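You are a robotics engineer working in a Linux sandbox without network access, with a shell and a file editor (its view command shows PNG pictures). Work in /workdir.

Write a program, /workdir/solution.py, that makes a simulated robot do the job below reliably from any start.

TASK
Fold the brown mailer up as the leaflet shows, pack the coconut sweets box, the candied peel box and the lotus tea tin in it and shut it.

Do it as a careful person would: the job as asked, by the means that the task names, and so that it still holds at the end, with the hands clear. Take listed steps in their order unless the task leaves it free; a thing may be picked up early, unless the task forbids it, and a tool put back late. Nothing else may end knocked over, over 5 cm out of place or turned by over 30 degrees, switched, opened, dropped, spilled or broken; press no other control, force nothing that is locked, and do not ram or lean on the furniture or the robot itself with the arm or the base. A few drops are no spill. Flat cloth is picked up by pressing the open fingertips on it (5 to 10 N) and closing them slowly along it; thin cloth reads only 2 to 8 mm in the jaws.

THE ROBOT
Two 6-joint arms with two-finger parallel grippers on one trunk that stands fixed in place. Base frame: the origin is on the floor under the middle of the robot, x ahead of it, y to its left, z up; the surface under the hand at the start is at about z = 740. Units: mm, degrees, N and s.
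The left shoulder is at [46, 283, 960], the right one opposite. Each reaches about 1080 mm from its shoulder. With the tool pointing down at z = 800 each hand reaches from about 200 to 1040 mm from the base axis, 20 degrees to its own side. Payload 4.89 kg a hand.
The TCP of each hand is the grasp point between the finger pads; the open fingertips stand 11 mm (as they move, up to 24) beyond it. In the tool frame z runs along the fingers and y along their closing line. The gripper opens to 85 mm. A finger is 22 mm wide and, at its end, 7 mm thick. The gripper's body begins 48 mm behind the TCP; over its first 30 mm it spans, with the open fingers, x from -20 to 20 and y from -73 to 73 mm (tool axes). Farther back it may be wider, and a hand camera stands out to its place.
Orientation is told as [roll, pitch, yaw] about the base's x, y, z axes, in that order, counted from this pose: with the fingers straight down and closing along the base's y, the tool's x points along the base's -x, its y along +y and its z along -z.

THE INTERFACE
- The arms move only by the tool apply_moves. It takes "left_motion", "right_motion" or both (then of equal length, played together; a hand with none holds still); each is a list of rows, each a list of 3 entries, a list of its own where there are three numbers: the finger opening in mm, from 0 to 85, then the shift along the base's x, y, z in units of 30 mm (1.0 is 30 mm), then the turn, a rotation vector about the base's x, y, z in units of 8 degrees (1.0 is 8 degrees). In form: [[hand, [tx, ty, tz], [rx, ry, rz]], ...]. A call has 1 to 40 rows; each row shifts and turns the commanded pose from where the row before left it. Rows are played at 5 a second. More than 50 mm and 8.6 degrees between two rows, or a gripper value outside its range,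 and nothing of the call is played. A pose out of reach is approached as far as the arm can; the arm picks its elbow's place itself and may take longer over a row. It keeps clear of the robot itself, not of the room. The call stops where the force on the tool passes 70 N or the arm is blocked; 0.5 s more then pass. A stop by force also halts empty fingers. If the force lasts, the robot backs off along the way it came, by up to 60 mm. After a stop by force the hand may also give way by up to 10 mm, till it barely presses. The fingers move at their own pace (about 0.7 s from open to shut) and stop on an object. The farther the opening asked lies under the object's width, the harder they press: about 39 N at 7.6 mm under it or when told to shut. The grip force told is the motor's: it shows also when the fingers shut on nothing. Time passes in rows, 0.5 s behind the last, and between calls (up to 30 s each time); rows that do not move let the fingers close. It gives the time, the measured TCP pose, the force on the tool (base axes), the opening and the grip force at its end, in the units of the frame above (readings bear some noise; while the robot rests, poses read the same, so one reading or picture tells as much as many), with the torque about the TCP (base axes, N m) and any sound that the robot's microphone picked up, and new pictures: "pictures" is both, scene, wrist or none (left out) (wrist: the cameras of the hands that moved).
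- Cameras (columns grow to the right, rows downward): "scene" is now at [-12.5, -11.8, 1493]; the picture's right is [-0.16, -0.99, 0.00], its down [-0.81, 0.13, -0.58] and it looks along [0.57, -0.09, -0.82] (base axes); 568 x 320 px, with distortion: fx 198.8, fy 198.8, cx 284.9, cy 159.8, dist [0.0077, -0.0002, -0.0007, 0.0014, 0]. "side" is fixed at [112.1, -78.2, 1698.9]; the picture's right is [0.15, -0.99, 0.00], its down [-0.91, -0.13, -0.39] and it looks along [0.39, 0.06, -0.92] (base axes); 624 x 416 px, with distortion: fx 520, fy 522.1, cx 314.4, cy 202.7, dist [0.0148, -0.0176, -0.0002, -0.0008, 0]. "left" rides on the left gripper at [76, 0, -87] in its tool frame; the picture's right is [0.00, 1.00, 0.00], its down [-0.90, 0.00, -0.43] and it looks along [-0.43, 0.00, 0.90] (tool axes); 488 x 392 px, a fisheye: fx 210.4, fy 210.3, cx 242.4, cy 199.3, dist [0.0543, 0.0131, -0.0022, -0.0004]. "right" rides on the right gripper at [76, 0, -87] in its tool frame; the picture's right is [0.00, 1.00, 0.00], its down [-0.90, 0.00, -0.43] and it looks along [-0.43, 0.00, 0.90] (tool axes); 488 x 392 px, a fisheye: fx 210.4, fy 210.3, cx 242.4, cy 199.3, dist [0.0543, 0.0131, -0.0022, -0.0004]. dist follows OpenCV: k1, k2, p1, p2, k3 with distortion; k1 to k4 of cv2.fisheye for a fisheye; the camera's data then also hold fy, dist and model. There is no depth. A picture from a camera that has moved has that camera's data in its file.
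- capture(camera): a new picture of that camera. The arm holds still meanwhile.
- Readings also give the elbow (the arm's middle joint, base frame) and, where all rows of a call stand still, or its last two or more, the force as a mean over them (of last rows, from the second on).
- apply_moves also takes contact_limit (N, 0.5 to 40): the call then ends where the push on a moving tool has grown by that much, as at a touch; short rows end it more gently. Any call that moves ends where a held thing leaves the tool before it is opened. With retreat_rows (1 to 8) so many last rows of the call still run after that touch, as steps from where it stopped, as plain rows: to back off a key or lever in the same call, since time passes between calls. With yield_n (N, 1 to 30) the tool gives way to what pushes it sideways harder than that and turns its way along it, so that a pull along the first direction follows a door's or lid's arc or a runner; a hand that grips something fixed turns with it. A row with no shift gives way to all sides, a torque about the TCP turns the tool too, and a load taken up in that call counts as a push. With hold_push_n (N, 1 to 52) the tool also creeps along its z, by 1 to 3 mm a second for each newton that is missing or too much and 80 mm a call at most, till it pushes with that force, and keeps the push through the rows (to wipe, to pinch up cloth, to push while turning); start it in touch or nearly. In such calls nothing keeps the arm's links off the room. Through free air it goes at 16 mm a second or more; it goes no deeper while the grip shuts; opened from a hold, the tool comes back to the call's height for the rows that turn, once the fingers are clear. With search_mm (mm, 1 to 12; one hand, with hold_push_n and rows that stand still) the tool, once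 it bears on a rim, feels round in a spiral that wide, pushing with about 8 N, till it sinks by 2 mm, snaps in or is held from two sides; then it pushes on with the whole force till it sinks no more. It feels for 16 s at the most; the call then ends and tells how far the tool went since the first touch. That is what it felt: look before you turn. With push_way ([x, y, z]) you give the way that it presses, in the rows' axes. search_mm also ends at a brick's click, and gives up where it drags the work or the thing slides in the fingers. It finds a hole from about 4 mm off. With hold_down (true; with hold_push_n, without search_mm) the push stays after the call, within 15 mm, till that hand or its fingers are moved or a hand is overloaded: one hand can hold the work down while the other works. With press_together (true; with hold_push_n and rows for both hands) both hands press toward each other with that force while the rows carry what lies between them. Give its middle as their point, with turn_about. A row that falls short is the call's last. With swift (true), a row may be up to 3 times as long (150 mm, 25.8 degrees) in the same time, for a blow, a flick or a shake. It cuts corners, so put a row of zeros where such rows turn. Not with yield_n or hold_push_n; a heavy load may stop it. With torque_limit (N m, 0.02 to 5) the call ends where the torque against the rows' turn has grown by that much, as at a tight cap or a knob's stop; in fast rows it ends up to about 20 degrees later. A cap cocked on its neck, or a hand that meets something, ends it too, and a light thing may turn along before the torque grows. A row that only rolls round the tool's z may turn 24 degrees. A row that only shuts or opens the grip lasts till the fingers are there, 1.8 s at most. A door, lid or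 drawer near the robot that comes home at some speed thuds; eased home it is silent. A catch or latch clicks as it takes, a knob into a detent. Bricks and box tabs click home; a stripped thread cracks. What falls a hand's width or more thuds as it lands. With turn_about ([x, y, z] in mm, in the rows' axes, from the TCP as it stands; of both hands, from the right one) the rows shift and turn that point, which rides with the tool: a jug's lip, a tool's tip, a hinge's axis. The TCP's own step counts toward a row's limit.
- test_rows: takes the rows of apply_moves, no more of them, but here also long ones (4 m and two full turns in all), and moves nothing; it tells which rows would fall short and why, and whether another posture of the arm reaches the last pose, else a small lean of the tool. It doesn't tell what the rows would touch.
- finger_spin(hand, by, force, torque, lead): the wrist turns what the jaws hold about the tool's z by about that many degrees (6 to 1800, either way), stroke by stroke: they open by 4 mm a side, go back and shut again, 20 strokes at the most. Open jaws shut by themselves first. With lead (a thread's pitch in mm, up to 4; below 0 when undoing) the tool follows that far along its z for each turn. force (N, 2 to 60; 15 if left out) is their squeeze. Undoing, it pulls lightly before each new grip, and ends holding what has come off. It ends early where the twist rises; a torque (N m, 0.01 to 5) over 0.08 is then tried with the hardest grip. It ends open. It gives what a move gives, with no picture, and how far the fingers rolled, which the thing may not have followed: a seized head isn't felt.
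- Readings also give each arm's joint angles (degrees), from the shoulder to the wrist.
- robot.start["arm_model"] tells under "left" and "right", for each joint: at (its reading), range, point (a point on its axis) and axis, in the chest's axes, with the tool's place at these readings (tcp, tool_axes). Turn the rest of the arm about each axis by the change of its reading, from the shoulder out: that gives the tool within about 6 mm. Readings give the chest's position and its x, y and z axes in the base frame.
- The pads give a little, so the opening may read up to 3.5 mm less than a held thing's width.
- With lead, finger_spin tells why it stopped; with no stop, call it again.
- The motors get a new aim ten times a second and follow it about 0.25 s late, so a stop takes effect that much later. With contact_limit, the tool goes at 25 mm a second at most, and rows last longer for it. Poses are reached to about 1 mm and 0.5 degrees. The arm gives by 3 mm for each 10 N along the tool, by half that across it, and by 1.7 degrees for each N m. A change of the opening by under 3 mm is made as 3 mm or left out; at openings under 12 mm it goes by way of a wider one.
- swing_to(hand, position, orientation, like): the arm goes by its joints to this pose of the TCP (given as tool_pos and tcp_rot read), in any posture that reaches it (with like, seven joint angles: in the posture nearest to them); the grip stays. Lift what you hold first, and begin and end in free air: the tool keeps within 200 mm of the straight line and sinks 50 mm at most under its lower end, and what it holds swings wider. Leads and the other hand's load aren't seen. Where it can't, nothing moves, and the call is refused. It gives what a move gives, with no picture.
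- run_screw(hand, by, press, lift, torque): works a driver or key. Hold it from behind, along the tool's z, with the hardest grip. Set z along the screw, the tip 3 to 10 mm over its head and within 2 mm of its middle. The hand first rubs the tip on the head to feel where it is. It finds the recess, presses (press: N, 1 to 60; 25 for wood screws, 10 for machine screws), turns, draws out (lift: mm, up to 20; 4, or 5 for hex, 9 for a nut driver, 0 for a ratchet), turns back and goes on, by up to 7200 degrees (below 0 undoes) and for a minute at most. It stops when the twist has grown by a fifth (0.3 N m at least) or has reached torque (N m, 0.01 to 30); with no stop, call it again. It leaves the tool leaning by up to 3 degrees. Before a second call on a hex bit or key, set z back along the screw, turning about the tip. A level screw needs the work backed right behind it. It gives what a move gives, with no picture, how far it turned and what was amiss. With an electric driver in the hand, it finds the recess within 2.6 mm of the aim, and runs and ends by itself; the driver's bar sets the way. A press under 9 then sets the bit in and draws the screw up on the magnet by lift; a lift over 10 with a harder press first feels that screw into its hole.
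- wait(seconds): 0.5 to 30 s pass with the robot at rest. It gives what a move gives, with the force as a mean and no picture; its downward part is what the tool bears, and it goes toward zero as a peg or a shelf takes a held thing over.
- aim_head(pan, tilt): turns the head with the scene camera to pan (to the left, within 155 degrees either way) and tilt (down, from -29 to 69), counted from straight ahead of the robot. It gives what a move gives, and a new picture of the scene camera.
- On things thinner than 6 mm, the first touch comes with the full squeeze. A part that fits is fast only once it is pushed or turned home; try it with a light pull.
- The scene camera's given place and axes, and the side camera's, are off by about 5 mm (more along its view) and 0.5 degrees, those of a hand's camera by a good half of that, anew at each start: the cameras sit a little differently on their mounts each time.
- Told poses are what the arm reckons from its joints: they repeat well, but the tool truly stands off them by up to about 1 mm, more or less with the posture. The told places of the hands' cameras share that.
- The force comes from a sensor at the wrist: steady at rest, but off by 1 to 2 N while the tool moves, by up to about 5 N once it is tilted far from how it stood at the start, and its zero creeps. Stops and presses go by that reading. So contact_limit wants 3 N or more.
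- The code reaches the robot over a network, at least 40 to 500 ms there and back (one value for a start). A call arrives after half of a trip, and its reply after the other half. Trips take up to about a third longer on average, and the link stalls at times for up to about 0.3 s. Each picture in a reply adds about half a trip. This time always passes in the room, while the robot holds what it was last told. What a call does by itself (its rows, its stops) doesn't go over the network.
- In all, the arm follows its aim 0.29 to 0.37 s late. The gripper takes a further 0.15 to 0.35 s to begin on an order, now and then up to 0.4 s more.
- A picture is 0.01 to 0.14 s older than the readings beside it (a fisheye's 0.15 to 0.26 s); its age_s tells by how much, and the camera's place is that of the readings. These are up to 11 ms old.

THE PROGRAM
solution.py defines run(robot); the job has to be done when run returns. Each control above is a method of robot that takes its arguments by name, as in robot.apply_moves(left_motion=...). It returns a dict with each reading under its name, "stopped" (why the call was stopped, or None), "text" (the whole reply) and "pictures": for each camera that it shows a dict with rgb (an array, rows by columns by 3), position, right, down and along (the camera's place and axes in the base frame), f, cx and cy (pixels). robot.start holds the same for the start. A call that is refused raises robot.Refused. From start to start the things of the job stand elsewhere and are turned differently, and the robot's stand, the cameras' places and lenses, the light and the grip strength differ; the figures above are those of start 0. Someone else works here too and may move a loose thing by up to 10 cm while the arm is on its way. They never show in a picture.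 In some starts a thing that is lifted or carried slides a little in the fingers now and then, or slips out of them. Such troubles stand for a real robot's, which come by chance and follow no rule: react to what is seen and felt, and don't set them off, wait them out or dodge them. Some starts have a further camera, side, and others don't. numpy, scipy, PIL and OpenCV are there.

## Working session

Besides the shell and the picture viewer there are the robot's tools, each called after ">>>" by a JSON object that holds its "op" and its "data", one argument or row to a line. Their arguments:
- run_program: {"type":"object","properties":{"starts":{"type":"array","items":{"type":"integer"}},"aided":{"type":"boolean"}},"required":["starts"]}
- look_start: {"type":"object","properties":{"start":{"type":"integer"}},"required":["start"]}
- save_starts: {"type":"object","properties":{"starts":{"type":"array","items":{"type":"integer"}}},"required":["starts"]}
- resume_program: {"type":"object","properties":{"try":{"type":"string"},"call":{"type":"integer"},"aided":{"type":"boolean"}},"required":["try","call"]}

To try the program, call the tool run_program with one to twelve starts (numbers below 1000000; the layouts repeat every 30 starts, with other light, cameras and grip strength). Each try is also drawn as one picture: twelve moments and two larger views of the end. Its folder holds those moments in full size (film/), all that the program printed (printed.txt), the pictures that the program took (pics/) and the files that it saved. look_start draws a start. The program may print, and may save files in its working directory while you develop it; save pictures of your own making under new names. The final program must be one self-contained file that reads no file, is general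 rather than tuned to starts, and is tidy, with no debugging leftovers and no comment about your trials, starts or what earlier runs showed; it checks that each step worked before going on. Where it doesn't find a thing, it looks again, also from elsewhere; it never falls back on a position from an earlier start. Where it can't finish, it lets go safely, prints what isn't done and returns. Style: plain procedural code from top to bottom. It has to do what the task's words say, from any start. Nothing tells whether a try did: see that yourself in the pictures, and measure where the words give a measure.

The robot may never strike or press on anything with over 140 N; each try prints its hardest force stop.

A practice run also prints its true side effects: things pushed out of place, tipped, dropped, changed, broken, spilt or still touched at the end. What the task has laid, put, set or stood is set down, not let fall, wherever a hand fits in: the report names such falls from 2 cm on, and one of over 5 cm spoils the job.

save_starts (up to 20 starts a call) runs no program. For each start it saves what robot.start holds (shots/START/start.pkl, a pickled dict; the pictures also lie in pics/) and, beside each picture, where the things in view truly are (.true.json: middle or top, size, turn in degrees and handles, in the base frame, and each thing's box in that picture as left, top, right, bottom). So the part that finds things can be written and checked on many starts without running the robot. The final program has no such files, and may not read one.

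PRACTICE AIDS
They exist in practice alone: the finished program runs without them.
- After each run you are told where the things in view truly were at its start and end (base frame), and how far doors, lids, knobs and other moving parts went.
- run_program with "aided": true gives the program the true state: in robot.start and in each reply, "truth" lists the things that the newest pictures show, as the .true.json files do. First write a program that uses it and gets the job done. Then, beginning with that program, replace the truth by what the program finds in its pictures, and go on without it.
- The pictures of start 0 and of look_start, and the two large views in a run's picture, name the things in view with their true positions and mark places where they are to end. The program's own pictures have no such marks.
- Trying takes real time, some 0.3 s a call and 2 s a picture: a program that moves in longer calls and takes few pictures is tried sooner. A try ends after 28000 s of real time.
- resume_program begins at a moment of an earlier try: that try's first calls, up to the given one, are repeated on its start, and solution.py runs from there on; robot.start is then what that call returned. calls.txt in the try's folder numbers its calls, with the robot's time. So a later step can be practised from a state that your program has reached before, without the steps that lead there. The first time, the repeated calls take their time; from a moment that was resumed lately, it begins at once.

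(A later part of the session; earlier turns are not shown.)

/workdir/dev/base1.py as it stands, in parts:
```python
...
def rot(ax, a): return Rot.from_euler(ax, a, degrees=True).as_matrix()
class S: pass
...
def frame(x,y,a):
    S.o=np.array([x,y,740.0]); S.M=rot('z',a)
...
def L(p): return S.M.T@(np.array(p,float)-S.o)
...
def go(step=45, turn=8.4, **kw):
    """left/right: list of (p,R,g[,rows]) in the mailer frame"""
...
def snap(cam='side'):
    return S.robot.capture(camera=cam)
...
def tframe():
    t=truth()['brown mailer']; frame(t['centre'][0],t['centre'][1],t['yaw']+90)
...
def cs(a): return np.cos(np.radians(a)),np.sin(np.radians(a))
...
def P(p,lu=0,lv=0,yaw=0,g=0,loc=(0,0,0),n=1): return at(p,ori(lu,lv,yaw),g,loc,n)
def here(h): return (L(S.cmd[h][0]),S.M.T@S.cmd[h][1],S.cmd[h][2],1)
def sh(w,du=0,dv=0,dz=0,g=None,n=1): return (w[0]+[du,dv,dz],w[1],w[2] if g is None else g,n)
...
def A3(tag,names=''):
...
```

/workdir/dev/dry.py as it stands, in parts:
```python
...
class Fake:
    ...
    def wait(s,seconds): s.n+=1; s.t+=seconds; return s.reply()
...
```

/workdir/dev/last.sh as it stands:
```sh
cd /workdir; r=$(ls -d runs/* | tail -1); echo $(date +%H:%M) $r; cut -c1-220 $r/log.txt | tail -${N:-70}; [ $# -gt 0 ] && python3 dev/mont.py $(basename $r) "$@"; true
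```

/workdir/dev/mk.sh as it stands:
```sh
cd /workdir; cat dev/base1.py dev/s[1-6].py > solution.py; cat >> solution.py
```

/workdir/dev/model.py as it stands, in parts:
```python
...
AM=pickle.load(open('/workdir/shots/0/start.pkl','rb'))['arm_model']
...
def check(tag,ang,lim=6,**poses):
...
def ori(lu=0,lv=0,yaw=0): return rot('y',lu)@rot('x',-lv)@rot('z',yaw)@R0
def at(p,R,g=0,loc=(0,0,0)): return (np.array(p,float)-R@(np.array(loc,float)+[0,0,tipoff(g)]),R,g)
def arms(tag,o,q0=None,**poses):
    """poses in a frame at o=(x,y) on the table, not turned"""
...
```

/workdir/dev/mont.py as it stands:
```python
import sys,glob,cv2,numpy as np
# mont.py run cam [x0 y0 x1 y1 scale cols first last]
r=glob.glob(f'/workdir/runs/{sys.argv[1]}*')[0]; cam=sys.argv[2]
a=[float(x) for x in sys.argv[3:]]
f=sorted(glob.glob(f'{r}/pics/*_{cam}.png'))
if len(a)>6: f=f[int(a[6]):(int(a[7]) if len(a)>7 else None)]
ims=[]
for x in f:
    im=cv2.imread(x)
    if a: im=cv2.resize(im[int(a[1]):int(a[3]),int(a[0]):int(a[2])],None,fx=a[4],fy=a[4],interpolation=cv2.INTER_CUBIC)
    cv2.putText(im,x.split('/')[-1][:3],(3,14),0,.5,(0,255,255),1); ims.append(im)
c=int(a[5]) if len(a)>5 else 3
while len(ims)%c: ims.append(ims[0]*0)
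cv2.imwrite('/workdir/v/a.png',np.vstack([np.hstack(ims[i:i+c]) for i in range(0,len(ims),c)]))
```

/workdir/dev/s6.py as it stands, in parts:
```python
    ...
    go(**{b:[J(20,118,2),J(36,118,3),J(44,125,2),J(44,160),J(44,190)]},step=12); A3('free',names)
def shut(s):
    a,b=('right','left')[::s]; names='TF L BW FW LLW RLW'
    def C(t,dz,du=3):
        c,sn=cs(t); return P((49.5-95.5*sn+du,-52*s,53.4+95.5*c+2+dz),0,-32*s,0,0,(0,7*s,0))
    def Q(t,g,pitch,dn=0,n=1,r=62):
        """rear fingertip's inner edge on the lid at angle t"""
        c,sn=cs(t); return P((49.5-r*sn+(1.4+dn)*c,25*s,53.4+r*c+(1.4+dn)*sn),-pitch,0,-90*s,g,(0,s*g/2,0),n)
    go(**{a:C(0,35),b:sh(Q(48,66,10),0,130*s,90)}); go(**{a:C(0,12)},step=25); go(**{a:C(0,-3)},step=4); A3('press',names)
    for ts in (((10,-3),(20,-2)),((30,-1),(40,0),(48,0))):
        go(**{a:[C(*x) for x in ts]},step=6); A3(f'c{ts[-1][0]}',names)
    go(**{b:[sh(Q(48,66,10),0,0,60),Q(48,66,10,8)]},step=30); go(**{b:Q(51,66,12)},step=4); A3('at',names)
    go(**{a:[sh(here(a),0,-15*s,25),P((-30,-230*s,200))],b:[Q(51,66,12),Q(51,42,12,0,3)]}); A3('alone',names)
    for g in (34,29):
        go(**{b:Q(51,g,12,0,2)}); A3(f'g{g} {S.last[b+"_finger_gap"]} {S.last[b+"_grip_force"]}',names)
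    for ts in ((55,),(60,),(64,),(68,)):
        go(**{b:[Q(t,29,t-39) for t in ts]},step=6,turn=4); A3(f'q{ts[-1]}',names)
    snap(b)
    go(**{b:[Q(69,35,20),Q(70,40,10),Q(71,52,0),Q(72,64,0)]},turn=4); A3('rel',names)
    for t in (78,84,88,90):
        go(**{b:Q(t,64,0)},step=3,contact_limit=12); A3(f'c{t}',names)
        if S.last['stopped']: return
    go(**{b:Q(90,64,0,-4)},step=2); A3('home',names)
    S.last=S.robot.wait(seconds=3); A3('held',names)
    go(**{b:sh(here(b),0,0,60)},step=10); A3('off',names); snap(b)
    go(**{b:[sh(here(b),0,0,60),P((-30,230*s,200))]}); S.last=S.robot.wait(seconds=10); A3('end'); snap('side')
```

```bash
cd /workdir && python3 - <<'E'
s=open('dev/s6.py').read()
s=s[:s.index('def shut')]
s+='''def shut(s):
    a,b=('right','left')[::s]; names='TF L BW FW LLW RLW'
    def C(t,dz,du=3):
        c,sn=cs(t); return P((49.5-95.5*sn+du,48*s,53.4+95.5*c+2+dz),0,24*s,0,0,(0,-7*s,0))
    G=lambda u,z:P((u,-28*s,z),-20,-12*s,0,0,(-11,0,0))
    go(**{b:C(0,35),a:sh(G(-43,84),-20,-110*s,70)}); go(**{b:C(0,12),a:G(-43,72)},step=25)
    go(**{a:G(-43,50)},step=3,contact_limit=5); A3(f'rim {L(S.last[a+"_tool_pos"])-G(-43,0)[0]}',names)
    go(**{b:C(0,-2)},step=4); A3('press',names)
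    for ts in (((10,-2),(20,-2)),((30,-1),(40,0)),((50,0),(55,0)),((60,0),),((64,0),),((68,0),)):
        go(**{b:[C(*x) for x in ts]},step=6); A3(f'c{ts[-1][0]}',names)
    snap(a)
    go(**{a:[G(-43,61),G(-62,63),G(-80,100)]},step=8); A3('in',names);snap(a)
    for t in (72,78,84,88,90):
        go(**{b:C(t,0)},step=3,contact_limit=12); A3(f'c{t}',names)
        if S.last['stopped']: return
    go(**{b:C(90,-4)},step=2); A3('home',names)
    S.last=S.robot.wait(seconds=3); A3('held',names)
    go(**{b:sh(here(b),0,0,50)},step=10); A3('off',names); snap(a)
    go(**{a:P((-30,-230*s,200)),b:P((-30,230*s,200))}); S.last=S.robot.wait(seconds=10); A3('end'); snap('side')
'''
open('dev/s6.py','w').write(s)
E
sh dev/mk.sh <<'E'
def main(robot):
    frame(426,60,0); S.last=robot.wait(seconds=.5); tframe()
    shut(1)
E
python3 dev/dry.py 426 60
```

```text
[rim [1.42108547e-14 0.00000000e+00 5.00000000e+01]] [press] [c20] [c40] [c55] [c60] [c64] [c68] [in] [c72] [c78] [c84] [c88] [c90] [home] [held] [off] [end] t 46.699999999999996
```

>>> {"op": "resume_program", "data": {
  "try": "036_start0",
  "call": 178,
  "aided": true
}}

```text
start 0: the program ran to its end; ended at 476 s after 26 calls; force stops 0; side effects: none; picture: runs/041_start0/film.png
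truly, at the start (base frame, mm): brown mailer middle [441.0, -40.0, 741.0], turned -87.0 degrees; coconut sweets box middle [439.0, 266.0, 751.0], turned -151.0 degrees; brown mailer inside top [445.0, -40.0, 743.0], turned -87.0 degrees; candied peel box middle [508.0, -287.0, 750.0], turned 49.0 degrees; lotus tea tin middle [658.0, -246.0, 752.0], turned 50.0 degrees; filter housing middle [601.0, -378.0, 807.0], turned -90.0 degrees; filter housing middle [496.0, -378.0, 807.0], turned -90.0 degrees; filter housing middle [391.0, -378.0, 807.0], turned -90.0 degrees; yellow end piece middle [571.0, -458.0, 747.0], turned -90.0 degrees; yellow end piece middle [481.0, -458.0, 747.0], turned -90.0 degrees; brown mailer left lid wing middle [585.0, 68.0, 741.0], turned to 0.0 degrees (shut 90.0, open 0.0); brown mailer left back ear middle [509.0, 74.0, 741.0], turned to 0.0 degrees (shut 90.0, open 0.0); yellow end piece middle [391.0, -458.0, 747.0], turned -90.0 degrees; leaflet middle [785.0, 15.0, 873.0], turned -90.0 degrees; brown mailer left inner wall middle [432.0, 139.0, 741.0], turned to -0.0 degrees (shut 90.0, open 0.0); brown mailer right inner wall middle [449.0, -219.0, 741.0], turned to 0.0 degrees (shut 90.0, open 0.0)
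truly, at the end (base frame, mm): brown mailer middle [431.0, 57.0, 741.0], turned -87.0 degrees; coconut sweets box middle [439.0, 266.0, 751.0], turned -151.0 degrees; candied peel box middle [508.0, -287.0, 750.0], turned 49.0 degrees; lotus tea tin middle [658.0, -246.0, 752.0], turned 50.0 degrees; brown mailer left lid wing middle [425.0, 137.0, 806.0], turned to 95.4 degrees (shut 90.0, open 0.0); brown mailer left wall top middle [426.0, 147.0, 795.0], turned to 80.1 degrees (shut 90.0, open 0.0); brown mailer right lid wing middle [432.0, -24.0, 806.0], turned to 91.5 degrees (shut 90.0, open 0.0); brown mailer right wall top middle [435.0, -33.0, 795.0], turned to 81.9 degrees (shut 90.0, open 0.0); brown mailer left outer wall middle [426.0, 151.0, 768.0], turned to 89.6 degrees (shut 90.0, open 0.0); brown mailer right outer wall middle [435.0, -36.0, 768.0], turned to 89.5 degrees (shut 90.0, open 0.0); brown mailer left inner wall middle [427.0, 144.0, 770.0], turned to 99.0 degrees (shut 90.0, open 0.0); brown mailer right inner wall middle [434.0, -29.0, 770.0], turned to 97.3 degrees (shut 90.0, open 0.0); drip plate middle [393.0, 401.0, 747.0], turned -90.0 degrees; filter housing middle [391.0, -378.0, 807.0], turned -90.0 degrees; domed lid middle [283.0, 388.0, 758.0], turned -90.0 degrees; filter housing middle [496.0, -378.0, 807.0], turned -90.0 degrees
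truly, parts that move: brown mailer left lid wing turns from 90 (shut) to 0 (open) degrees: 0 at the start, 0 to 95.4 on the way, 95.4 at the end; brown mailer left back ear turns from 90 (shut) to 0 (open) degrees: 0 at the start, 0 to 0 on the way, 0 at the end; brown mailer left inner wall turns from 90 (shut) to 0 (open) degrees: -0 at the start, -0 to 99 on the way, 99 at the end; brown mailer right inner wall turns from 90 (shut) to 0 (open) degrees: 0 at the start, 0 to 97.3 on the way, 97.3 at the end; brown mailer tuck flap turns from 90 (shut) to 0 (open) degrees: 103.9 at the start, 103 to 108.8 on the way, 104.6 at the end; brown mailer lid turns from 90 (shut) to 0 (open) degrees: 1.1 at the start, 0.6 to 90.5 on the way, 62.8 at the end; brown mailer right lid wing turns from 90 (shut) to 0 (open) degrees: 91.5 at the start, 91.5 to 91.5 on the way, 91.5 at the end; brown mailer left wall top turns from 90 (shut) to 0 (open) degrees: 80.1 at the start, 80.1 to 80.1 on the way, 80.1 at the end
```

```bash
cd /workdir && sh dev/last.sh right 0 0 488 392 1 3 -3
```

```text
13:51 runs/041_start0
STOP stopped in row 8 (right hand): the force on the tool changed
[rim [-0.1638877  -0.33549293 57.80317181]] t=436 lF[0,0,1] rF[-1,0,2] TF=104 L=1 BW=90 FW=90 LLW=95 RLW=92 M[0,0,1] a2 tilt0
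[press] t=438 lF[-1,0,11] rF[0,0,2] TF=104 L=1 BW=90 FW=90 LLW=95 RLW=92 M[0,0,1] a2 tilt0
[c20] t=440 lF[0,2,10] rF[-1,0,2] TF=104 L=20 BW=92 FW=90 LLW=95 RLW=92 M[0,0,1] a2 tilt0
[c40] t=442 lF[1,1,3] rF[-1,0,2] TF=104 L=39 BW=92 FW=90 LLW=95 RLW=92 M[0,0,1] a2 tilt0
[c55] t=444 lF[2,0,4] rF[-2,0,1] TF=107 L=55 BW=91 FW=90 LLW=95 RLW=92 M[0,0,1] a2 tilt0
[c60] t=445 lF[1,0,3] rF[-2,0,1] TF=109 L=60 BW=92 FW=90 LLW=95 RLW=92 M[0,0,2] a2 tilt0
[c64] t=446 lF[1,-1,3] rF[-1,0,1] TF=107 L=64 BW=92 FW=90 LLW=95 RLW=92 M[0,0,2] a2 tilt0
[c68] t=447 lF[1,0,3] rF[-1,-1,1] TF=106 L=68 BW=92 FW=90 LLW=95 RLW=92 M[1,1,2] a2 tilt0
[in] t=450 lF[1,-1,2] rF[0,0,0] TF=104 L=69 BW=91 FW=90 LLW=95 RLW=92 M[1,1,2] a3 tilt0
[c72] t=452 lF[1,-1,3] rF[0,0,0] TF=103 L=72 BW=91 FW=90 LLW=95 RLW=92 M[0,1,2] a3 tilt0
[c78] t=453 lF[1,-1,3] rF[0,0,0] TF=103 L=78 BW=91 FW=90 LLW=95 RLW=92 M[0,1,2] a2 tilt0
[c84] t=455 lF[0,-1,3] rF[-1,0,0] TF=103 L=85 BW=91 FW=90 LLW=95 RLW=92 M[-1,2,1] a2 tilt0
[c88] t=456 lF[0,-1,3] rF[0,0,0] TF=103 L=89 BW=91 FW=89 LLW=95 RLW=92 M[-1,2,1] a2 tilt0
[c90] t=457 lF[-1,0,8] rF[-1,0,0] TF=103 L=90 BW=91 FW=89 LLW=95 RLW=92 M[-1,2,1] a2 tilt0
[home] t=458 lF[-3,1,18] rF[0,0,0] TF=103 L=90 BW=91 FW=90 LLW=95 RLW=92 M[0,2,1] a2 tilt0
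[held] t=462 lF[-2,1,17] rF[0,0,0] TF=103 L=90 BW=91 FW=90 LLW=95 RLW=92 M[0,2,1] a2 tilt0
[off] t=464 lF[1,0,0] rF[0,0,0] TF=105 L=63 BW=91 FW=90 LLW=95 RLW=92 M[-2,2,1] a3 tilt0
[end] t=476 lF[0,-1,0] rF[0,0,0] LIW=99 LLW=95 LOW=90 LWT=80 RIW=97 RLW=92 ROW=90 RWT=82 M[-1,2,1] a3 tilt0
```

```bash
cd /workdir
sed -i 's/G=lambda u,z:P((u,-28\*s,z),-20,-12\*s/G=lambda u,z:P((u,-28*s,z),-8,-15*s/; s/go(\*\*{a:G(-43,50)},step=3,contact_limit=5)/go(**{a:G(-43,50)},step=3,contact_limit=5); go(**{a:sh(here(a),0,0,-2.5)})/' dev/s6.py
sh dev/mk.sh <<'E'
def main(robot):
    frame(426,60,0); S.last=robot.wait(seconds=8); tframe(); A3('held','TF L')
    def J(g,z,n=1): return P((52-max(g,6)/2,25,z),0,15,-90,g,n=n)
    go(left=[J(20,118,2),J(36,118,3),J(44,125,2),J(44,160),J(44,190)],step=12); A3('free','TF L'); tframe()
    shut(1)
E
python3 dev/dry.py 426 60
```

```text
[held] [free] [rim [-7.10542736e-15  0.00000000e+00  4.75000000e+01]] [press] [c20] [c40] [c55] [c60] [c64] [c68] [in] [c72] [c78] [c84] [c88] [c90] [home] [held] [off] [end] t 63.00000000000001
```

>>> {"op": "resume_program", "data": {
  "try": "036_start0",
  "call": 174,
  "aided": true
}}

```text
start 0: the program ran to its end; ended at 474 s after 28 calls; force stops 0; side effects: gift lid is still touched; gift flap is still touched; picture: runs/042_start0/film.png
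truly, at the start (base frame, mm): brown mailer middle [441.0, -40.0, 741.0], turned -87.0 degrees; coconut sweets box middle [439.0, 266.0, 751.0], turned -151.0 degrees; brown mailer inside top [445.0, -40.0, 743.0], turned -87.0 degrees; candied peel box middle [508.0, -287.0, 750.0], turned 49.0 degrees; lotus tea tin middle [658.0, -246.0, 752.0], turned 50.0 degrees; filter housing middle [601.0, -378.0, 807.0], turned -90.0 degrees; filter housing middle [496.0, -378.0, 807.0], turned -90.0 degrees; filter housing middle [391.0, -378.0, 807.0], turned -90.0 degrees; yellow end piece middle [571.0, -458.0, 747.0], turned -90.0 degrees; yellow end piece middle [481.0, -458.0, 747.0], turned -90.0 degrees; brown mailer left lid wing middle [585.0, 68.0, 741.0], turned to 0.0 degrees (shut 90.0, open 0.0); brown mailer left back ear middle [509.0, 74.0, 741.0], turned to 0.0 degrees (shut 90.0, open 0.0); yellow end piece middle [391.0, -458.0, 747.0], turned -90.0 degrees; leaflet middle [785.0, 15.0, 873.0], turned -90.0 degrees; brown mailer left inner wall middle [432.0, 139.0, 741.0], turned to -0.0 degrees (shut 90.0, open 0.0); brown mailer right inner wall middle [449.0, -219.0, 741.0], turned to 0.0 degrees (shut 90.0, open 0.0)
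truly, at the end (base frame, mm): brown mailer middle [454.0, 244.0, 865.0], turned 1.0 degrees; coconut sweets box middle [439.0, 266.0, 751.0], turned -151.0 degrees; brown mailer inside top [454.0, 249.0, 865.0], turned 1.0 degrees; candied peel box middle [508.0, -287.0, 750.0], turned 49.0 degrees; lotus tea tin middle [658.0, -246.0, 752.0], turned 50.0 degrees; brown mailer tuck flap middle [425.0, 297.0, 961.0], turned to 172.0 degrees (shut 90.0, open 0.0); brown mailer lid middle [432.0, 303.0, 939.0], turned to 30.1 degrees (shut 90.0, open 0.0); brown mailer left lid wing middle [356.0, 283.0, 914.0], turned to 95.2 degrees (shut 90.0, open 0.0); brown mailer left wall top middle [353.0, 263.0, 887.0], turned to 80.5 degrees (shut 90.0, open 0.0); brown mailer back wall middle [452.0, 300.0, 870.0], turned to 90.5 degrees (shut 90.0, open 0.0); brown mailer left inner wall middle [364.0, 254.0, 866.0], turned to 98.6 degrees (shut 90.0, open 0.0); brown mailer right lid wing middle [511.0, 286.0, 959.0], turned to 91.5 degrees (shut 90.0, open 0.0); brown mailer front wall middle [443.0, 210.0, 907.0], turned to 90.6 degrees (shut 90.0, open 0.0); brown mailer left outer wall middle [357.0, 253.0, 863.0], turned to 89.5 degrees (shut 90.0, open 0.0); brown mailer right wall top middle [527.0, 267.0, 937.0], turned to 82.6 degrees (shut 90.0, open 0.0); brown mailer right inner wall middle [530.0, 257.0, 914.0], turned to 96.6 degrees (shut 90.0, open 0.0)
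truly, parts that move: brown mailer left lid wing turns from 90 (shut) to 0 (open) degrees: 0 at the start, 0 to 95.4 on the way, 95.2 at the end; brown mailer left back ear turns from 90 (shut) to 0 (open) degrees: 0 at the start, 0 to 0 on the way, 0 at the end; brown mailer left inner wall turns from 90 (shut) to 0 (open) degrees: -0 at the start, -0 to 99.1 on the way, 98.6 at the end; brown mailer right inner wall turns from 90 (shut) to 0 (open) degrees: 0 at the start, 0 to 97.4 on the way, 96.6 at the end; brown mailer tuck flap turns from 90 (shut) to 0 (open) degrees: 75.1 at the start, 75.1 to 172 on the way, 172 at the end; brown mailer right wall top turns from 90 (shut) to 0 (open) degrees: 81.7 at the start, 81.7 to 82.6 on the way, 82.6 at the end; brown mailer right lid wing turns from 90 (shut) to 0 (open) degrees: 91.5 at the start, 91.5 to 91.5 on the way, 91.5 at the end; brown mailer right outer wall turns from 90 (shut) to 0 (open) degrees: 89.5 at the start, 89.5 to 89.5 on the way, 89.5 at the end
```

```bash
cd /workdir && sh dev/last.sh right 0 0 488 392 1 3 -3
```

```text
13:54 runs/042_start0
[held] t=422 lF[0,0,0] rF[0,-1,0] TF=158 L=0 M[0,0,1] a2 tilt0
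[free] t=425 lF[0,-1,-1] rF[0,-1,0] TF=115 L=0 M[2,14,66] a2 tilt6
[rim [4.18879527e-01 2.67381994e-02 4.61669357e+01]] t=433 lF[0,0,1] rF[-1,0,0] TF=121 L=-3 BW=91 FW=90 LLW=95 RLW=92 M[46,-24,63] a85 tilt28
[press] t=435 lF[0,-1,1] rF[-1,0,0] TF=121 L=-3 BW=91 FW=90 LLW=95 RLW=92 M[46,-24,48] a85 tilt28
[c20] t=437 lF[3,0,1] rF[-3,0,0] TF=172 L=0 BW=91 FW=90 LLW=95 RLW=92 M[49,-25,52] a92 tilt20
[c40] t=439 lF[15,6,3] rF[-15,-7,-2] TF=172 L=10 BW=92 FW=90 LLW=95 RLW=92 M[49,-27,63] a101 tilt36
[c55] t=441 lF[18,7,9] rF[-18,-7,-8] TF=172 L=19 BW=91 FW=90 LLW=95 RLW=92 M[47,-20,58] a112 tilt46
[c60] t=442 lF[19,7,11] rF[-19,-8,-10] TF=172 L=22 BW=91 FW=90 LLW=95 RLW=92 M[46,-18,55] a114 tilt49
[c64] t=443 lF[20,8,12] rF[-20,-9,-11] TF=172 L=24 BW=91 FW=90 LLW=95 RLW=92 M[45,-17,53] a116 tilt51
[c68] t=444 lF[21,7,13] rF[-21,-8,-12] TF=172 L=27 BW=90 FW=90 LLW=95 RLW=92 M[45,-15,51] a118 tilt53
[in] t=447 lF[7,0,8] rF[-7,-1,0] TF=172 L=35 BW=89 FW=90 LLW=95 RLW=92 M[25,-32,63] a103 tilt61
[c72] t=449 lF[9,2,14] rF[-8,0,0] TF=172 L=38 BW=87 FW=90 LLW=95 RLW=92 M[25,-32,63] a104 tilt63
[c78] t=450 lF[11,1,18] rF[-10,2,-3] TF=172 L=45 BW=84 FW=90 LLW=95 RLW=92 M[24,-30,63] a106 tilt66
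[c84] t=452 lF[11,2,18] rF[-10,2,-2] TF=172 L=55 BW=82 FW=90 LLW=95 RLW=92 M[22,-24,63] a108 tilt75
[c88] t=453 lF[12,2,18] rF[-9,2,-2] TF=172 L=63 BW=82 FW=90 LLW=95 RLW=92 M[19,-17,63] a110 tilt82
[c90] t=454 lF[11,3,24] rF[-8,1,-1] TF=172 L=63 BW=83 FW=90 LLW=95 RLW=92 M[19,-16,63] a110 tilt84
[home] t=456 lF[11,6,35] rF[-3,1,3] TF=172 L=62 BW=87 FW=90 LLW=95 RLW=92 M[19,-13,64] a109 tilt88
[held] t=459 lF[10,6,34] rF[-3,0,4] TF=172 L=62 BW=87 FW=90 LLW=95 RLW=92 M[19,-14,64] a109 tilt88
[off] t=461 lF[3,7,-1] rF[-4,-8,6] TF=172 L=51 BW=92 FW=91 LLW=95 RLW=92 M[6,-18,72] a97 tilt69
[end] t=473 lF[1,-1,0] rF[0,0,0] BW=90 FW=91 L=30 LIW=99 LLW=95 LOW=90 LWT=80 RIW=97 RLW=92 RWT=83 TF=172 M[26,174,125] a91 tilt28
```

```bash
cd /workdir && sed -i 's/J(20,118,2),J(36,118,3),J(44,125,2),J(44,160),J(44,190)/J(20,118,2),J(36,118,2),J(52,118,2),sh(J(70,118),6,0,0,n=2),sh(J(70,190),6,0,0)/' dev/s6.py
sh dev/mk.sh <<'E'
def main(robot):
    frame(426,60,0); S.last=robot.wait(seconds=8); tframe(); A3('held','TF L')
    def J(g,z,n=1): return P((52-max(g,6)/2,25,z),0,15,-90,g,n=n)
    go(left=[J(20,118,2),J(36,118,2),J(52,118,2),sh(J(70,118),6,0,0,n=2),sh(J(70,190),6,0,0)],step=12); A3('free','TF L'); tframe()
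    shut(1)
E
python3 dev/dry.py 426 60
```

```text
[held] [free] [rim [-7.10542736e-15  0.00000000e+00  4.75000000e+01]] [press] [c20] [c40] [c55] [c60] [c64] [c68] [in] [c72] [c78] [c84] [c88] [c90] [home] [held] [off] [end] t 63.20000000000001
```

>>> {"op": "resume_program", "data": {
  "try": "036_start0",
  "call": 174,
  "aided": true
}}

```text
start 0: the program ran to its end; ended at 473 s after 28 calls; force stops 0; side effects: none; picture: runs/043_start0/film.png
truly, at the start (base frame, mm): brown mailer middle [441.0, -40.0, 741.0], turned -87.0 degrees; coconut sweets box middle [439.0, 266.0, 751.0], turned -151.0 degrees; brown mailer inside top [445.0, -40.0, 743.0], turned -87.0 degrees; candied peel box middle [508.0, -287.0, 750.0], turned 49.0 degrees; lotus tea tin middle [658.0, -246.0, 752.0], turned 50.0 degrees; filter housing middle [601.0, -378.0, 807.0], turned -90.0 degrees; filter housing middle [496.0, -378.0, 807.0], turned -90.0 degrees; filter housing middle [391.0, -378.0, 807.0], turned -90.0 degrees; yellow end piece middle [571.0, -458.0, 747.0], turned -90.0 degrees; yellow end piece middle [481.0, -458.0, 747.0], turned -90.0 degrees; brown mailer left lid wing middle [585.0, 68.0, 741.0], turned to 0.0 degrees (shut 90.0, open 0.0); brown mailer left back ear middle [509.0, 74.0, 741.0], turned to 0.0 degrees (shut 90.0, open 0.0); yellow end piece middle [391.0, -458.0, 747.0], turned -90.0 degrees; leaflet middle [785.0, 15.0, 873.0], turned -90.0 degrees; brown mailer left inner wall middle [432.0, 139.0, 741.0], turned to -0.0 degrees (shut 90.0, open 0.0); brown mailer right inner wall middle [449.0, -219.0, 741.0], turned to 0.0 degrees (shut 90.0, open 0.0)
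truly, at the end (base frame, mm): brown mailer middle [436.0, 58.0, 741.0], turned -87.0 degrees; coconut sweets box middle [439.0, 266.0, 751.0], turned -151.0 degrees; candied peel box middle [508.0, -287.0, 750.0], turned 49.0 degrees; lotus tea tin middle [658.0, -246.0, 752.0], turned 50.0 degrees; brown mailer left wall top middle [432.0, 148.0, 795.0], turned to 80.1 degrees (shut 90.0, open 0.0); brown mailer right wall top middle [440.0, -32.0, 795.0], turned to 81.9 degrees (shut 90.0, open 0.0); brown mailer left lid wing middle [429.0, 138.0, 794.0], turned to 95.4 degrees (shut 90.0, open 0.0); brown mailer right lid wing middle [436.0, -23.0, 794.0], turned to 91.5 degrees (shut 90.0, open 0.0); brown mailer left outer wall middle [432.0, 152.0, 768.0], turned to 89.6 degrees (shut 90.0, open 0.0); brown mailer right outer wall middle [440.0, -35.0, 768.0], turned to 89.5 degrees (shut 90.0, open 0.0); brown mailer left inner wall middle [432.0, 144.0, 770.0], turned to 99.0 degrees (shut 90.0, open 0.0); brown mailer right inner wall middle [440.0, -28.0, 770.0], turned to 97.3 degrees (shut 90.0, open 0.0); drip plate middle [393.0, 401.0, 747.0], turned -90.0 degrees; filter housing middle [391.0, -378.0, 807.0], turned -90.0 degrees; domed lid middle [283.0, 388.0, 758.0], turned -90.0 degrees; filter housing middle [496.0, -378.0, 807.0], turned -90.0 degrees
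truly, parts that move: brown mailer left lid wing turns from 90 (shut) to 0 (open) degrees: 0 at the start, 0 to 95.4 on the way, 95.4 at the end; brown mailer left back ear turns from 90 (shut) to 0 (open) degrees: 0 at the start, 0 to 0 on the way, 0 at the end; brown mailer left inner wall turns from 90 (shut) to 0 (open) degrees: -0 at the start, -0 to 99 on the way, 99 at the end; brown mailer right inner wall turns from 90 (shut) to 0 (open) degrees: 0 at the start, 0 to 97.3 on the way, 97.3 at the end; brown mailer tuck flap turns from 90 (shut) to 0 (open) degrees: 158 at the start, 94.4 to 158 on the way, 103.6 at the end; brown mailer lid turns from 90 (shut) to 0 (open) degrees: 0.3 at the start, 0.3 to 90.6 on the way, 67.6 at the end; brown mailer left wall top turns from 90 (shut) to 0 (open) degrees: 80.1 at the start, 80.1 to 80.1 on the way, 80.1 at the end; brown mailer back wall turns from 90 (shut) to 0 (open) degrees: 90.4 at the start, 90.4 to 91.4 on the way, 91 at the end
```

```bash
cd /workdir && sh dev/last.sh right 0 0 488 392 1 3 -3
```

```text
13:55 runs/043_start0
[held] t=422 lF[0,0,0] rF[0,-1,0] TF=158 L=0 M[0,0,1] a2 tilt0
[free] t=425 lF[0,-1,0] rF[-1,0,0] TF=95 L=1 M[4,1,1] a2 tilt0
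STOP stopped in row 8 (right hand): the force on the tool changed
[rim [ 0.21202146 -0.16616007 55.76693573]] t=434 lF[0,0,1] rF[-2,-1,6] TF=95 L=1 BW=90 FW=90 LLW=95 RLW=92 M[0,0,1] a2 tilt0
[press] t=435 lF[0,0,12] rF[-1,0,7] TF=95 L=1 BW=90 FW=90 LLW=95 RLW=92 M[0,0,1] a2 tilt0
[c20] t=437 lF[-1,1,12] rF[-1,0,7] TF=95 L=19 BW=91 FW=90 LLW=95 RLW=92 M[0,0,1] a2 tilt0
[c40] t=439 lF[0,1,6] rF[-2,-1,6] TF=96 L=39 BW=91 FW=90 LLW=95 RLW=92 M[0,0,1] a2 tilt0
[c55] t=441 lF[0,1,6] rF[-2,-1,6] TF=108 L=55 BW=91 FW=90 LLW=95 RLW=92 M[0,0,1] a2 tilt0
[c60] t=442 lF[1,1,2] rF[-2,-1,7] TF=110 L=60 BW=91 FW=90 LLW=95 RLW=92 M[0,0,2] a2 tilt0
[c64] t=443 lF[0,-1,4] rF[-3,-1,6] TF=109 L=65 BW=91 FW=90 LLW=95 RLW=92 M[0,0,1] a2 tilt0
[c68] t=444 lF[1,-2,4] rF[-2,-1,6] TF=108 L=69 BW=91 FW=90 LLW=95 RLW=92 M[0,0,1] a2 tilt0
[in] t=447 lF[0,-1,3] rF[-1,0,0] TF=104 L=69 BW=91 FW=90 LLW=95 RLW=92 M[1,1,1] a2 tilt0
[c72] t=449 lF[0,-1,2] rF[-1,0,0] TF=102 L=73 BW=91 FW=90 LLW=95 RLW=92 M[1,1,2] a2 tilt0
[c78] t=450 lF[1,-1,3] rF[-1,0,0] TF=99 L=79 BW=91 FW=90 LLW=95 RLW=92 M[1,1,2] a2 tilt0
[c84] t=452 lF[1,0,4] rF[-1,0,0] TF=96 L=85 BW=91 FW=90 LLW=95 RLW=92 M[1,1,2] a2 tilt1
[c88] t=453 lF[-1,0,3] rF[-1,0,0] TF=95 L=89 BW=91 FW=89 LLW=95 RLW=92 M[0,2,1] a3 tilt0
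[c90] t=454 lF[-1,0,8] rF[-1,0,0] TF=94 L=90 BW=91 FW=89 LLW=95 RLW=92 M[0,2,1] a3 tilt0
[home] t=455 lF[-3,0,17] rF[-1,0,0] TF=94 L=90 BW=91 FW=89 LLW=95 RLW=92 M[0,2,1] a3 tilt0
[held] t=459 lF[-2,0,16] rF[-1,0,0] TF=94 L=91 BW=91 FW=90 LLW=95 RLW=92 M[0,2,1] a3 tilt0
[off] t=461 lF[0,-1,0] rF[-1,0,0] TF=104 L=68 BW=91 FW=90 LLW=95 RLW=92 M[0,2,1] a3 tilt0
[end] t=473 lF[0,0,0] rF[0,0,0] LIW=99 LLW=95 LOW=90 LWT=80 RIW=97 RLW=92 ROW=90 RWT=82 M[0,2,1] a3 tilt0
```

```bash
cd /workdir && tail -3 runs/043_start0/calls.txt; sh dev/mk.sh <<'E'
def main(robot):
    frame(426,60,0); S.last=robot.wait(seconds=.5); tframe(); names='TF L BW FW LLW RLW'
    def D(t,r=72,dz=0):
        c,sn=cs(t); return P((49.5-r*sn+1.4*c,0,53.4+r*c+1.4*sn+dz),0,0,0,0,(11,0,0))
    go(left=[sh(D(66),0,0,60),D(66)]); go(left=[D(t) for t in (72,78,84,88)],step=4); A3('88',names)
    for dz in (0,-2,-4,-6,-8,-10,-13,-16):
        go(left=D(90,72,dz),step=2); A3(f'dz{dz}',names)
    S.last=robot.wait(seconds=10); A3('held',names)
    go(left=[D(90),D(84),D(76),D(66),sh(D(66),0,0,60)],step=4); A3('off',names); snap('left')
E
```

```text
200 462.8 s apply_moves
201 473.3 s wait
202 473.4 s capture
```

>>> {"op": "resume_program", "data": {
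  "try": "043_start0",
  "call": 201,
  "aided": true
}}

```text
start 0: the program ran to its end; ended at 504 s after 14 calls; force stops 0; side effects: none; picture: runs/044_start0/film.png
truly, at the start (base frame, mm): brown mailer middle [441.0, -40.0, 741.0], turned -87.0 degrees; coconut sweets box middle [439.0, 266.0, 751.0], turned -151.0 degrees; brown mailer inside top [445.0, -40.0, 743.0], turned -87.0 degrees; candied peel box middle [508.0, -287.0, 750.0], turned 49.0 degrees; lotus tea tin middle [658.0, -246.0, 752.0], turned 50.0 degrees; filter housing middle [601.0, -378.0, 807.0], turned -90.0 degrees; filter housing middle [496.0, -378.0, 807.0], turned -90.0 degrees; filter housing middle [391.0, -378.0, 807.0], turned -90.0 degrees; yellow end piece middle [571.0, -458.0, 747.0], turned -90.0 degrees; yellow end piece middle [481.0, -458.0, 747.0], turned -90.0 degrees; brown mailer left lid wing middle [585.0, 68.0, 741.0], turned to 0.0 degrees (shut 90.0, open 0.0); brown mailer left back ear middle [509.0, 74.0, 741.0], turned to 0.0 degrees (shut 90.0, open 0.0); yellow end piece middle [391.0, -458.0, 747.0], turned -90.0 degrees; leaflet middle [785.0, 15.0, 873.0], turned -90.0 degrees; brown mailer left inner wall middle [432.0, 139.0, 741.0], turned to -0.0 degrees (shut 90.0, open 0.0); brown mailer right inner wall middle [449.0, -219.0, 741.0], turned to 0.0 degrees (shut 90.0, open 0.0)
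truly, at the end (base frame, mm): brown mailer middle [436.0, 58.0, 741.0], turned -87.0 degrees; coconut sweets box middle [439.0, 266.0, 751.0], turned -151.0 degrees; brown mailer inside top [440.0, 58.0, 743.0], turned -87.0 degrees; candied peel box middle [508.0, -287.0, 750.0], turned 49.0 degrees; lotus tea tin middle [658.0, -246.0, 752.0], turned 50.0 degrees; brown mailer lid middle [438.0, 58.0, 807.0], turned to 73.8 degrees (shut 90.0, open 0.0); brown mailer tuck flap middle [391.0, 56.0, 796.0], turned to 101.5 degrees (shut 90.0, open 0.0); brown mailer left lid wing middle [429.0, 138.0, 789.0], turned to 95.4 degrees (shut 90.0, open 0.0); brown mailer right wall top middle [440.0, -32.0, 795.0], turned to 81.9 degrees (shut 90.0, open 0.0); brown mailer right lid wing middle [436.0, -24.0, 788.0], turned to 91.5 degrees (shut 90.0, open 0.0); brown mailer left wall top middle [432.0, 148.0, 795.0], turned to 80.1 degrees (shut 90.0, open 0.0); brown mailer front wall middle [386.0, 56.0, 768.0], turned to 89.3 degrees (shut 90.0, open 0.0); brown mailer back wall middle [484.0, 60.0, 768.0], turned to 91.3 degrees (shut 90.0, open 0.0); brown mailer right inner wall middle [440.0, -28.0, 770.0], turned to 97.3 degrees (shut 90.0, open 0.0); brown mailer left inner wall middle [432.0, 144.0, 770.0], turned to 99.0 degrees (shut 90.0, open 0.0); brown mailer right outer wall middle [440.0, -35.0, 768.0], turned to 89.5 degrees (shut 90.0, open 0.0)
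truly, parts that move: brown mailer left lid wing turns from 90 (shut) to 0 (open) degrees: 0 at the start, 0 to 95.4 on the way, 95.4 at the end; brown mailer left back ear turns from 90 (shut) to 0 (open) degrees: 0 at the start, 0 to 0 on the way, 0 at the end; brown mailer left inner wall turns from 90 (shut) to 0 (open) degrees: -0 at the start, -0 to 99 on the way, 99 at the end; brown mailer right inner wall turns from 90 (shut) to 0 (open) degrees: 0 at the start, 0 to 97.3 on the way, 97.3 at the end; brown mailer tuck flap turns from 90 (shut) to 0 (open) degrees: 158 at the start, 94.1 to 158 on the way, 101.5 at the end; brown mailer lid turns from 90 (shut) to 0 (open) degrees: 0.3 at the start, 0.3 to 91.5 on the way, 73.8 at the end; brown mailer left wall top turns from 90 (shut) to 0 (open) degrees: 80.1 at the start, 80.1 to 80.1 on the way, 80.1 at the end; brown mailer back wall turns from 90 (shut) to 0 (open) degrees: 90.4 at the start, 90.4 to 91.5 on the way, 91.3 at the end
```

```bash
cd /workdir && sh dev/last.sh left 0 0 488 392 1 3 -1
```

```text
13:58 runs/044_start0
[88] t=479 lF[0,0,2] rF[-1,0,0] TF=94 L=87 BW=91 FW=90 LLW=95 RLW=92 M[-1,0,1] a3 tilt0
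[dz0] t=480 lF[0,-1,3] rF[0,0,0] TF=94 L=89 BW=91 FW=90 LLW=95 RLW=92 M[0,0,1] a3 tilt0
[dz-2] t=481 lF[0,-1,3] rF[0,0,0] TF=94 L=91 BW=91 FW=90 LLW=95 RLW=92 M[0,0,1] a3 tilt0
[dz-4] t=482 lF[-1,-1,6] rF[0,-1,1] TF=94 L=92 BW=91 FW=90 LLW=95 RLW=92 M[0,0,1] a3 tilt0
[dz-6] t=483 lF[-1,0,11] rF[-1,0,1] TF=94 L=92 BW=91 FW=89 LLW=95 RLW=92 M[0,0,1] a3 tilt0
[dz-8] t=484 lF[-3,1,16] rF[0,0,0] TF=94 L=92 BW=91 FW=89 LLW=95 RLW=92 M[0,0,1] a3 tilt0
[dz-10] t=485 lF[-5,2,21] rF[0,0,0] TF=94 L=92 BW=91 FW=89 LLW=95 RLW=92 M[0,0,1] a3 tilt0
[dz-13] t=486 lF[-7,4,29] rF[0,0,0] TF=94 L=92 BW=91 FW=89 LLW=95 RLW=92 M[0,0,1] a3 tilt0
[dz-16] t=487 lF[-8,5,34] rF[-1,-1,0] TF=94 L=92 BW=92 FW=89 LLW=95 RLW=92 M[0,0,1] a3 tilt0
[held] t=498 lF[-6,3,34] rF[0,0,0] TF=95 L=92 BW=92 FW=89 LLW=95 RLW=92 M[0,0,1] a3 tilt0
[off] t=504 lF[0,0,0] rF[-1,0,0] TF=102 L=74 BW=91 FW=89 LLW=95 RLW=92 M[0,0,1] a3 tilt0
```

```bash
cd /workdir
cat > dev/s6.py <<'E'
def pitched(w,a,o):
    Q=rot('y',-a); o=np.array(o,float)
    return (o+Q@(w[0]-o),Q@w[1],w[2],1)
def SW(s,g=0,n=1): return P((-18,-89.3*s,33),-20,0,0,9)[:2]+(g,n)
def tuck(s,x,y,top=90):
    """s: side of the hand that works"""
    a,b=('right','left')[::s]; names='TF L BW LLW RLW'
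    K=(49.5,0,149)
    grip=P((50,25*s,161),0,15*s,-90*s,0)
    go(**{b:[P((0,170*s,240),0,0,-45*s,34)],a:[P((-50,-170*s,140),-10,0,0,34),sh(SW(s,34),-16,0,45)]})
    go(**{a:SW(s,34)},step=20); go(**{a:SW(s,3,2)}); A3(f'side {S.last[a+"_finger_gap"]}',names)
    frame(x,y,0); go(**{a:sh(SW(s,3),0,0,.5),b:sh(grip,0,15*s,50,g=34)},step=15)
    go(**{a:SW(s,3),b:sh(grip,g=34)},step=25); go(**{b:sh(grip,n=2)}); A3(f'pinch {S.last[b+"_finger_gap"]}',names)
    go(**{b:[sh(pitched(grip,x,K),x*.12,0,-x*.004) for x in range(10,top+1,10)]},turn=6); A3('pitched',names); print(S.last[b+'_joint angles'])
    S.last=S.robot.wait(seconds=4)
    go(**{b:[pitched(grip,x,K) for x in (80,70,60)]},turn=6); w=here(b); go(**{b:sh(w,g=30,n=2)})
    w=here(b); go(**{b:[sh(w,*(-55*w[1][:,2])),P((-10,40*s,225),0,15*s,-90*s,30)]},step=25); A3('let',names)
    go(**{a:SW(s,34,2)}); go(**{a:[sh(SW(s,0),-16,0,45,g=34)]},step=25); A3('off',names)
def shut(s):
    a,b=('right','left')[::s]; names='TF L BW FW LLW RLW'
    G=lambda u,z:P((u,-45*s,z),-10,-18*s,0,0,(-11,0,0))
    def Q(t,g,pitch,dn=0,n=1,r=80):
        """rear fingertip's inner edge on the lid at angle t"""
        c,sn=cs(t); return P((49.5-r*sn+(1.4+dn)*c,30*s,53.4+r*c+(1.4+dn)*sn),-pitch,0,-90*s,g,(0,s*g/2,0),n)
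    go(**{b:Q(0,30,0,2,r=145),a:G(-41,75)},step=30)
    go(**{a:G(-41,48)},step=3,contact_limit=5); go(**{a:sh(here(a),0,0,-3)}); A3(f'rim {L(S.last[a+"_tool_pos"])-G(-41,0)[0]}',names)
    for r in (120,105,92,80):
        go(**{b:Q(0,30,0,1,r=r)},step=6); A3(f'r{r}',names)
    for ts in ((10,20),(30,40),(48,),(54,)):
        go(**{b:[Q(t,30,t) for t in ts]},step=6,turn=4); A3(f'q{ts[-1]}',names)
    snap(a)
    go(**{b:[Q(55,30,40),Q(56,30,25)]},turn=4); A3('rel',names)
    go(**{b:[Q(57,36,10),Q(58,48,0)]},turn=4); A3('rel',names)
    for t in (62,66,70):
        go(**{b:Q(t,48,0)},step=3,contact_limit=12); A3(f'c{t}',names)
        if S.last['stopped']: return
    go(**{a:[G(-43,61),G(-62,63),G(-80,100)]},step=8); A3('in',names);snap(a)
    for t in (76,82,88,90):
        go(**{b:Q(t,48,0)},step=3,contact_limit=12); A3(f'c{t}',names)
        if S.last['stopped']: return
    go(**{b:Q(90,48,0,-5)},step=2); A3('home',names)
    S.last=S.robot.wait(seconds=10); A3('held',names)
    go(**{b:[Q(90,48,0),Q(80,48,0),Q(70,60,0),sh(Q(70,60,0),0,0,50)]},step=5); A3('off',names); snap(a)
    S.last=S.robot.wait(seconds=20); A3('end'); snap('side')
E
sh dev/mk.sh <<'E'
def main(robot):
    frame(426,60,0)
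    tuck(1,500,60); shut(1)
E
python3 dev/dry.py 426 60
```

```text
[side 3.0] [pinch 2.8]   !! call 7 (18 rows): l.j5=-3@18
[pitched] [26.689494668993394, 58.916285299171236, 0.0, 126.64788537570962, 275.55666399755205, 101.68536009902539, -89.99355124184588]
[let] [off] [rim [ 0.  0. 45.]] [r120] [r105] [r92] [r80] [q20] [q40] [q48] [q54] [rel] [rel] [c62] [c66] [c70]   !! call 31 (12 rows): hands=12@7
[in] [c76]   !! call 34 (3 rows): hands=12@3
[c82]   !! call 35 (3 rows): hands=10@3
[c88]   !! call 36 (1 rows): hands=10@1
[c90]   !! call 37 (3 rows): hands=10@3
[home] [held]   !! call 39 (17 rows): hands=10@1
[off] [end] t 98.80000000000001
```

```bash
cd /workdir && python3 - <<'E'
import sys; sys.path.insert(0,'dev')
from model import *
print(AM['left']['range'])
def pitched(w,a,o):
    Q=rot('y',-a); o=np.array(o,float); return (o+Q@(w[0]-o),Q@w[1],w[2])
for x in (480,500,540,580):
  for y in (-60,60):
    for lean in (15,30):
        q={'left':np.array(AM['left']['at'])}
        import io,contextlib
        for a in (0,40,70):
            with contextlib.redirect_stdout(io.StringIO()): q=arms('',(x,y),q,left=pitched(at((50,25,161),ori(0,lean,-90)),a,(49.5,0,149)))
        arms(f'{x} {y} {lean}',(x,y),q,left=pitched(at((50,25,161),ori(0,lean,-90)),90,(49.5,0,149)))
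E
```

```text
[[-170.0, 170.0], [-95.0, 112.0], [0.0, 0.0], [2.0, 164.0], [-66.0, 273.0], [-170.0, 170.0], [-175.0, 175.0]]
480 -60 15 l[45, 59, 114, 263, 120, -90] forez=6 w1z=6 w2z=-9
480 -60 30 l[35, 59, 120, 269, 95, -90] forez=6 w1z=6 w2z=-9
480 60 15 l[29, 59, 130, 279, 104, -90] forez=6 w1z=6 w2z=-9
480 60 30 l[15, 60, 134, 284, 75, -90] forez=6 w1z=6 w2z=-9
500 -60 15 l[43, 59, 112, 261, 118, -90] forez=6 w1z=6 w2z=-9
500 -60 30 l[33, 59, 118, 267, 93, -90] forez=6 w1z=6 w2z=-9
500 60 15 l[28, 59, 128, 277, 103, -90] forez=6 w1z=6 w2z=-9
500 60 30 l[14, 60, 132, 281, 74, -90] forez=6 w1z=6 w2z=-9
540 -60 15 l[39, 60, 109, 258, 114, -90] forez=6 w1z=6 w2z=-9
540 -60 30 l[30, 59, 114, 263, 90, -90] forez=6 w1z=6 w2z=-9
540 60 15 l[25, 59, 124, 272, 100, -90] forez=6 w1z=6 w2z=-9
540 60 30 l[13, 59, 127, 276, 73, -90] forez=6 w1z=6 w2z=-9
580 -60 15 l[36, 61, 105, 255, 111, -90] forez=6 w1z=6 w2z=-9
580 -60 30 l[28, 60, 110, 259, 88, -90] forez=6 w1z=6 w2z=-9
580 60 15 l[22, 59, 119, 268, 97, -90] forez=6 w1z=6 w2z=-9
580 60 30 l[11, 59, 122, 270, 71, -90] forez=6 w1z=6 w2z=-9
```

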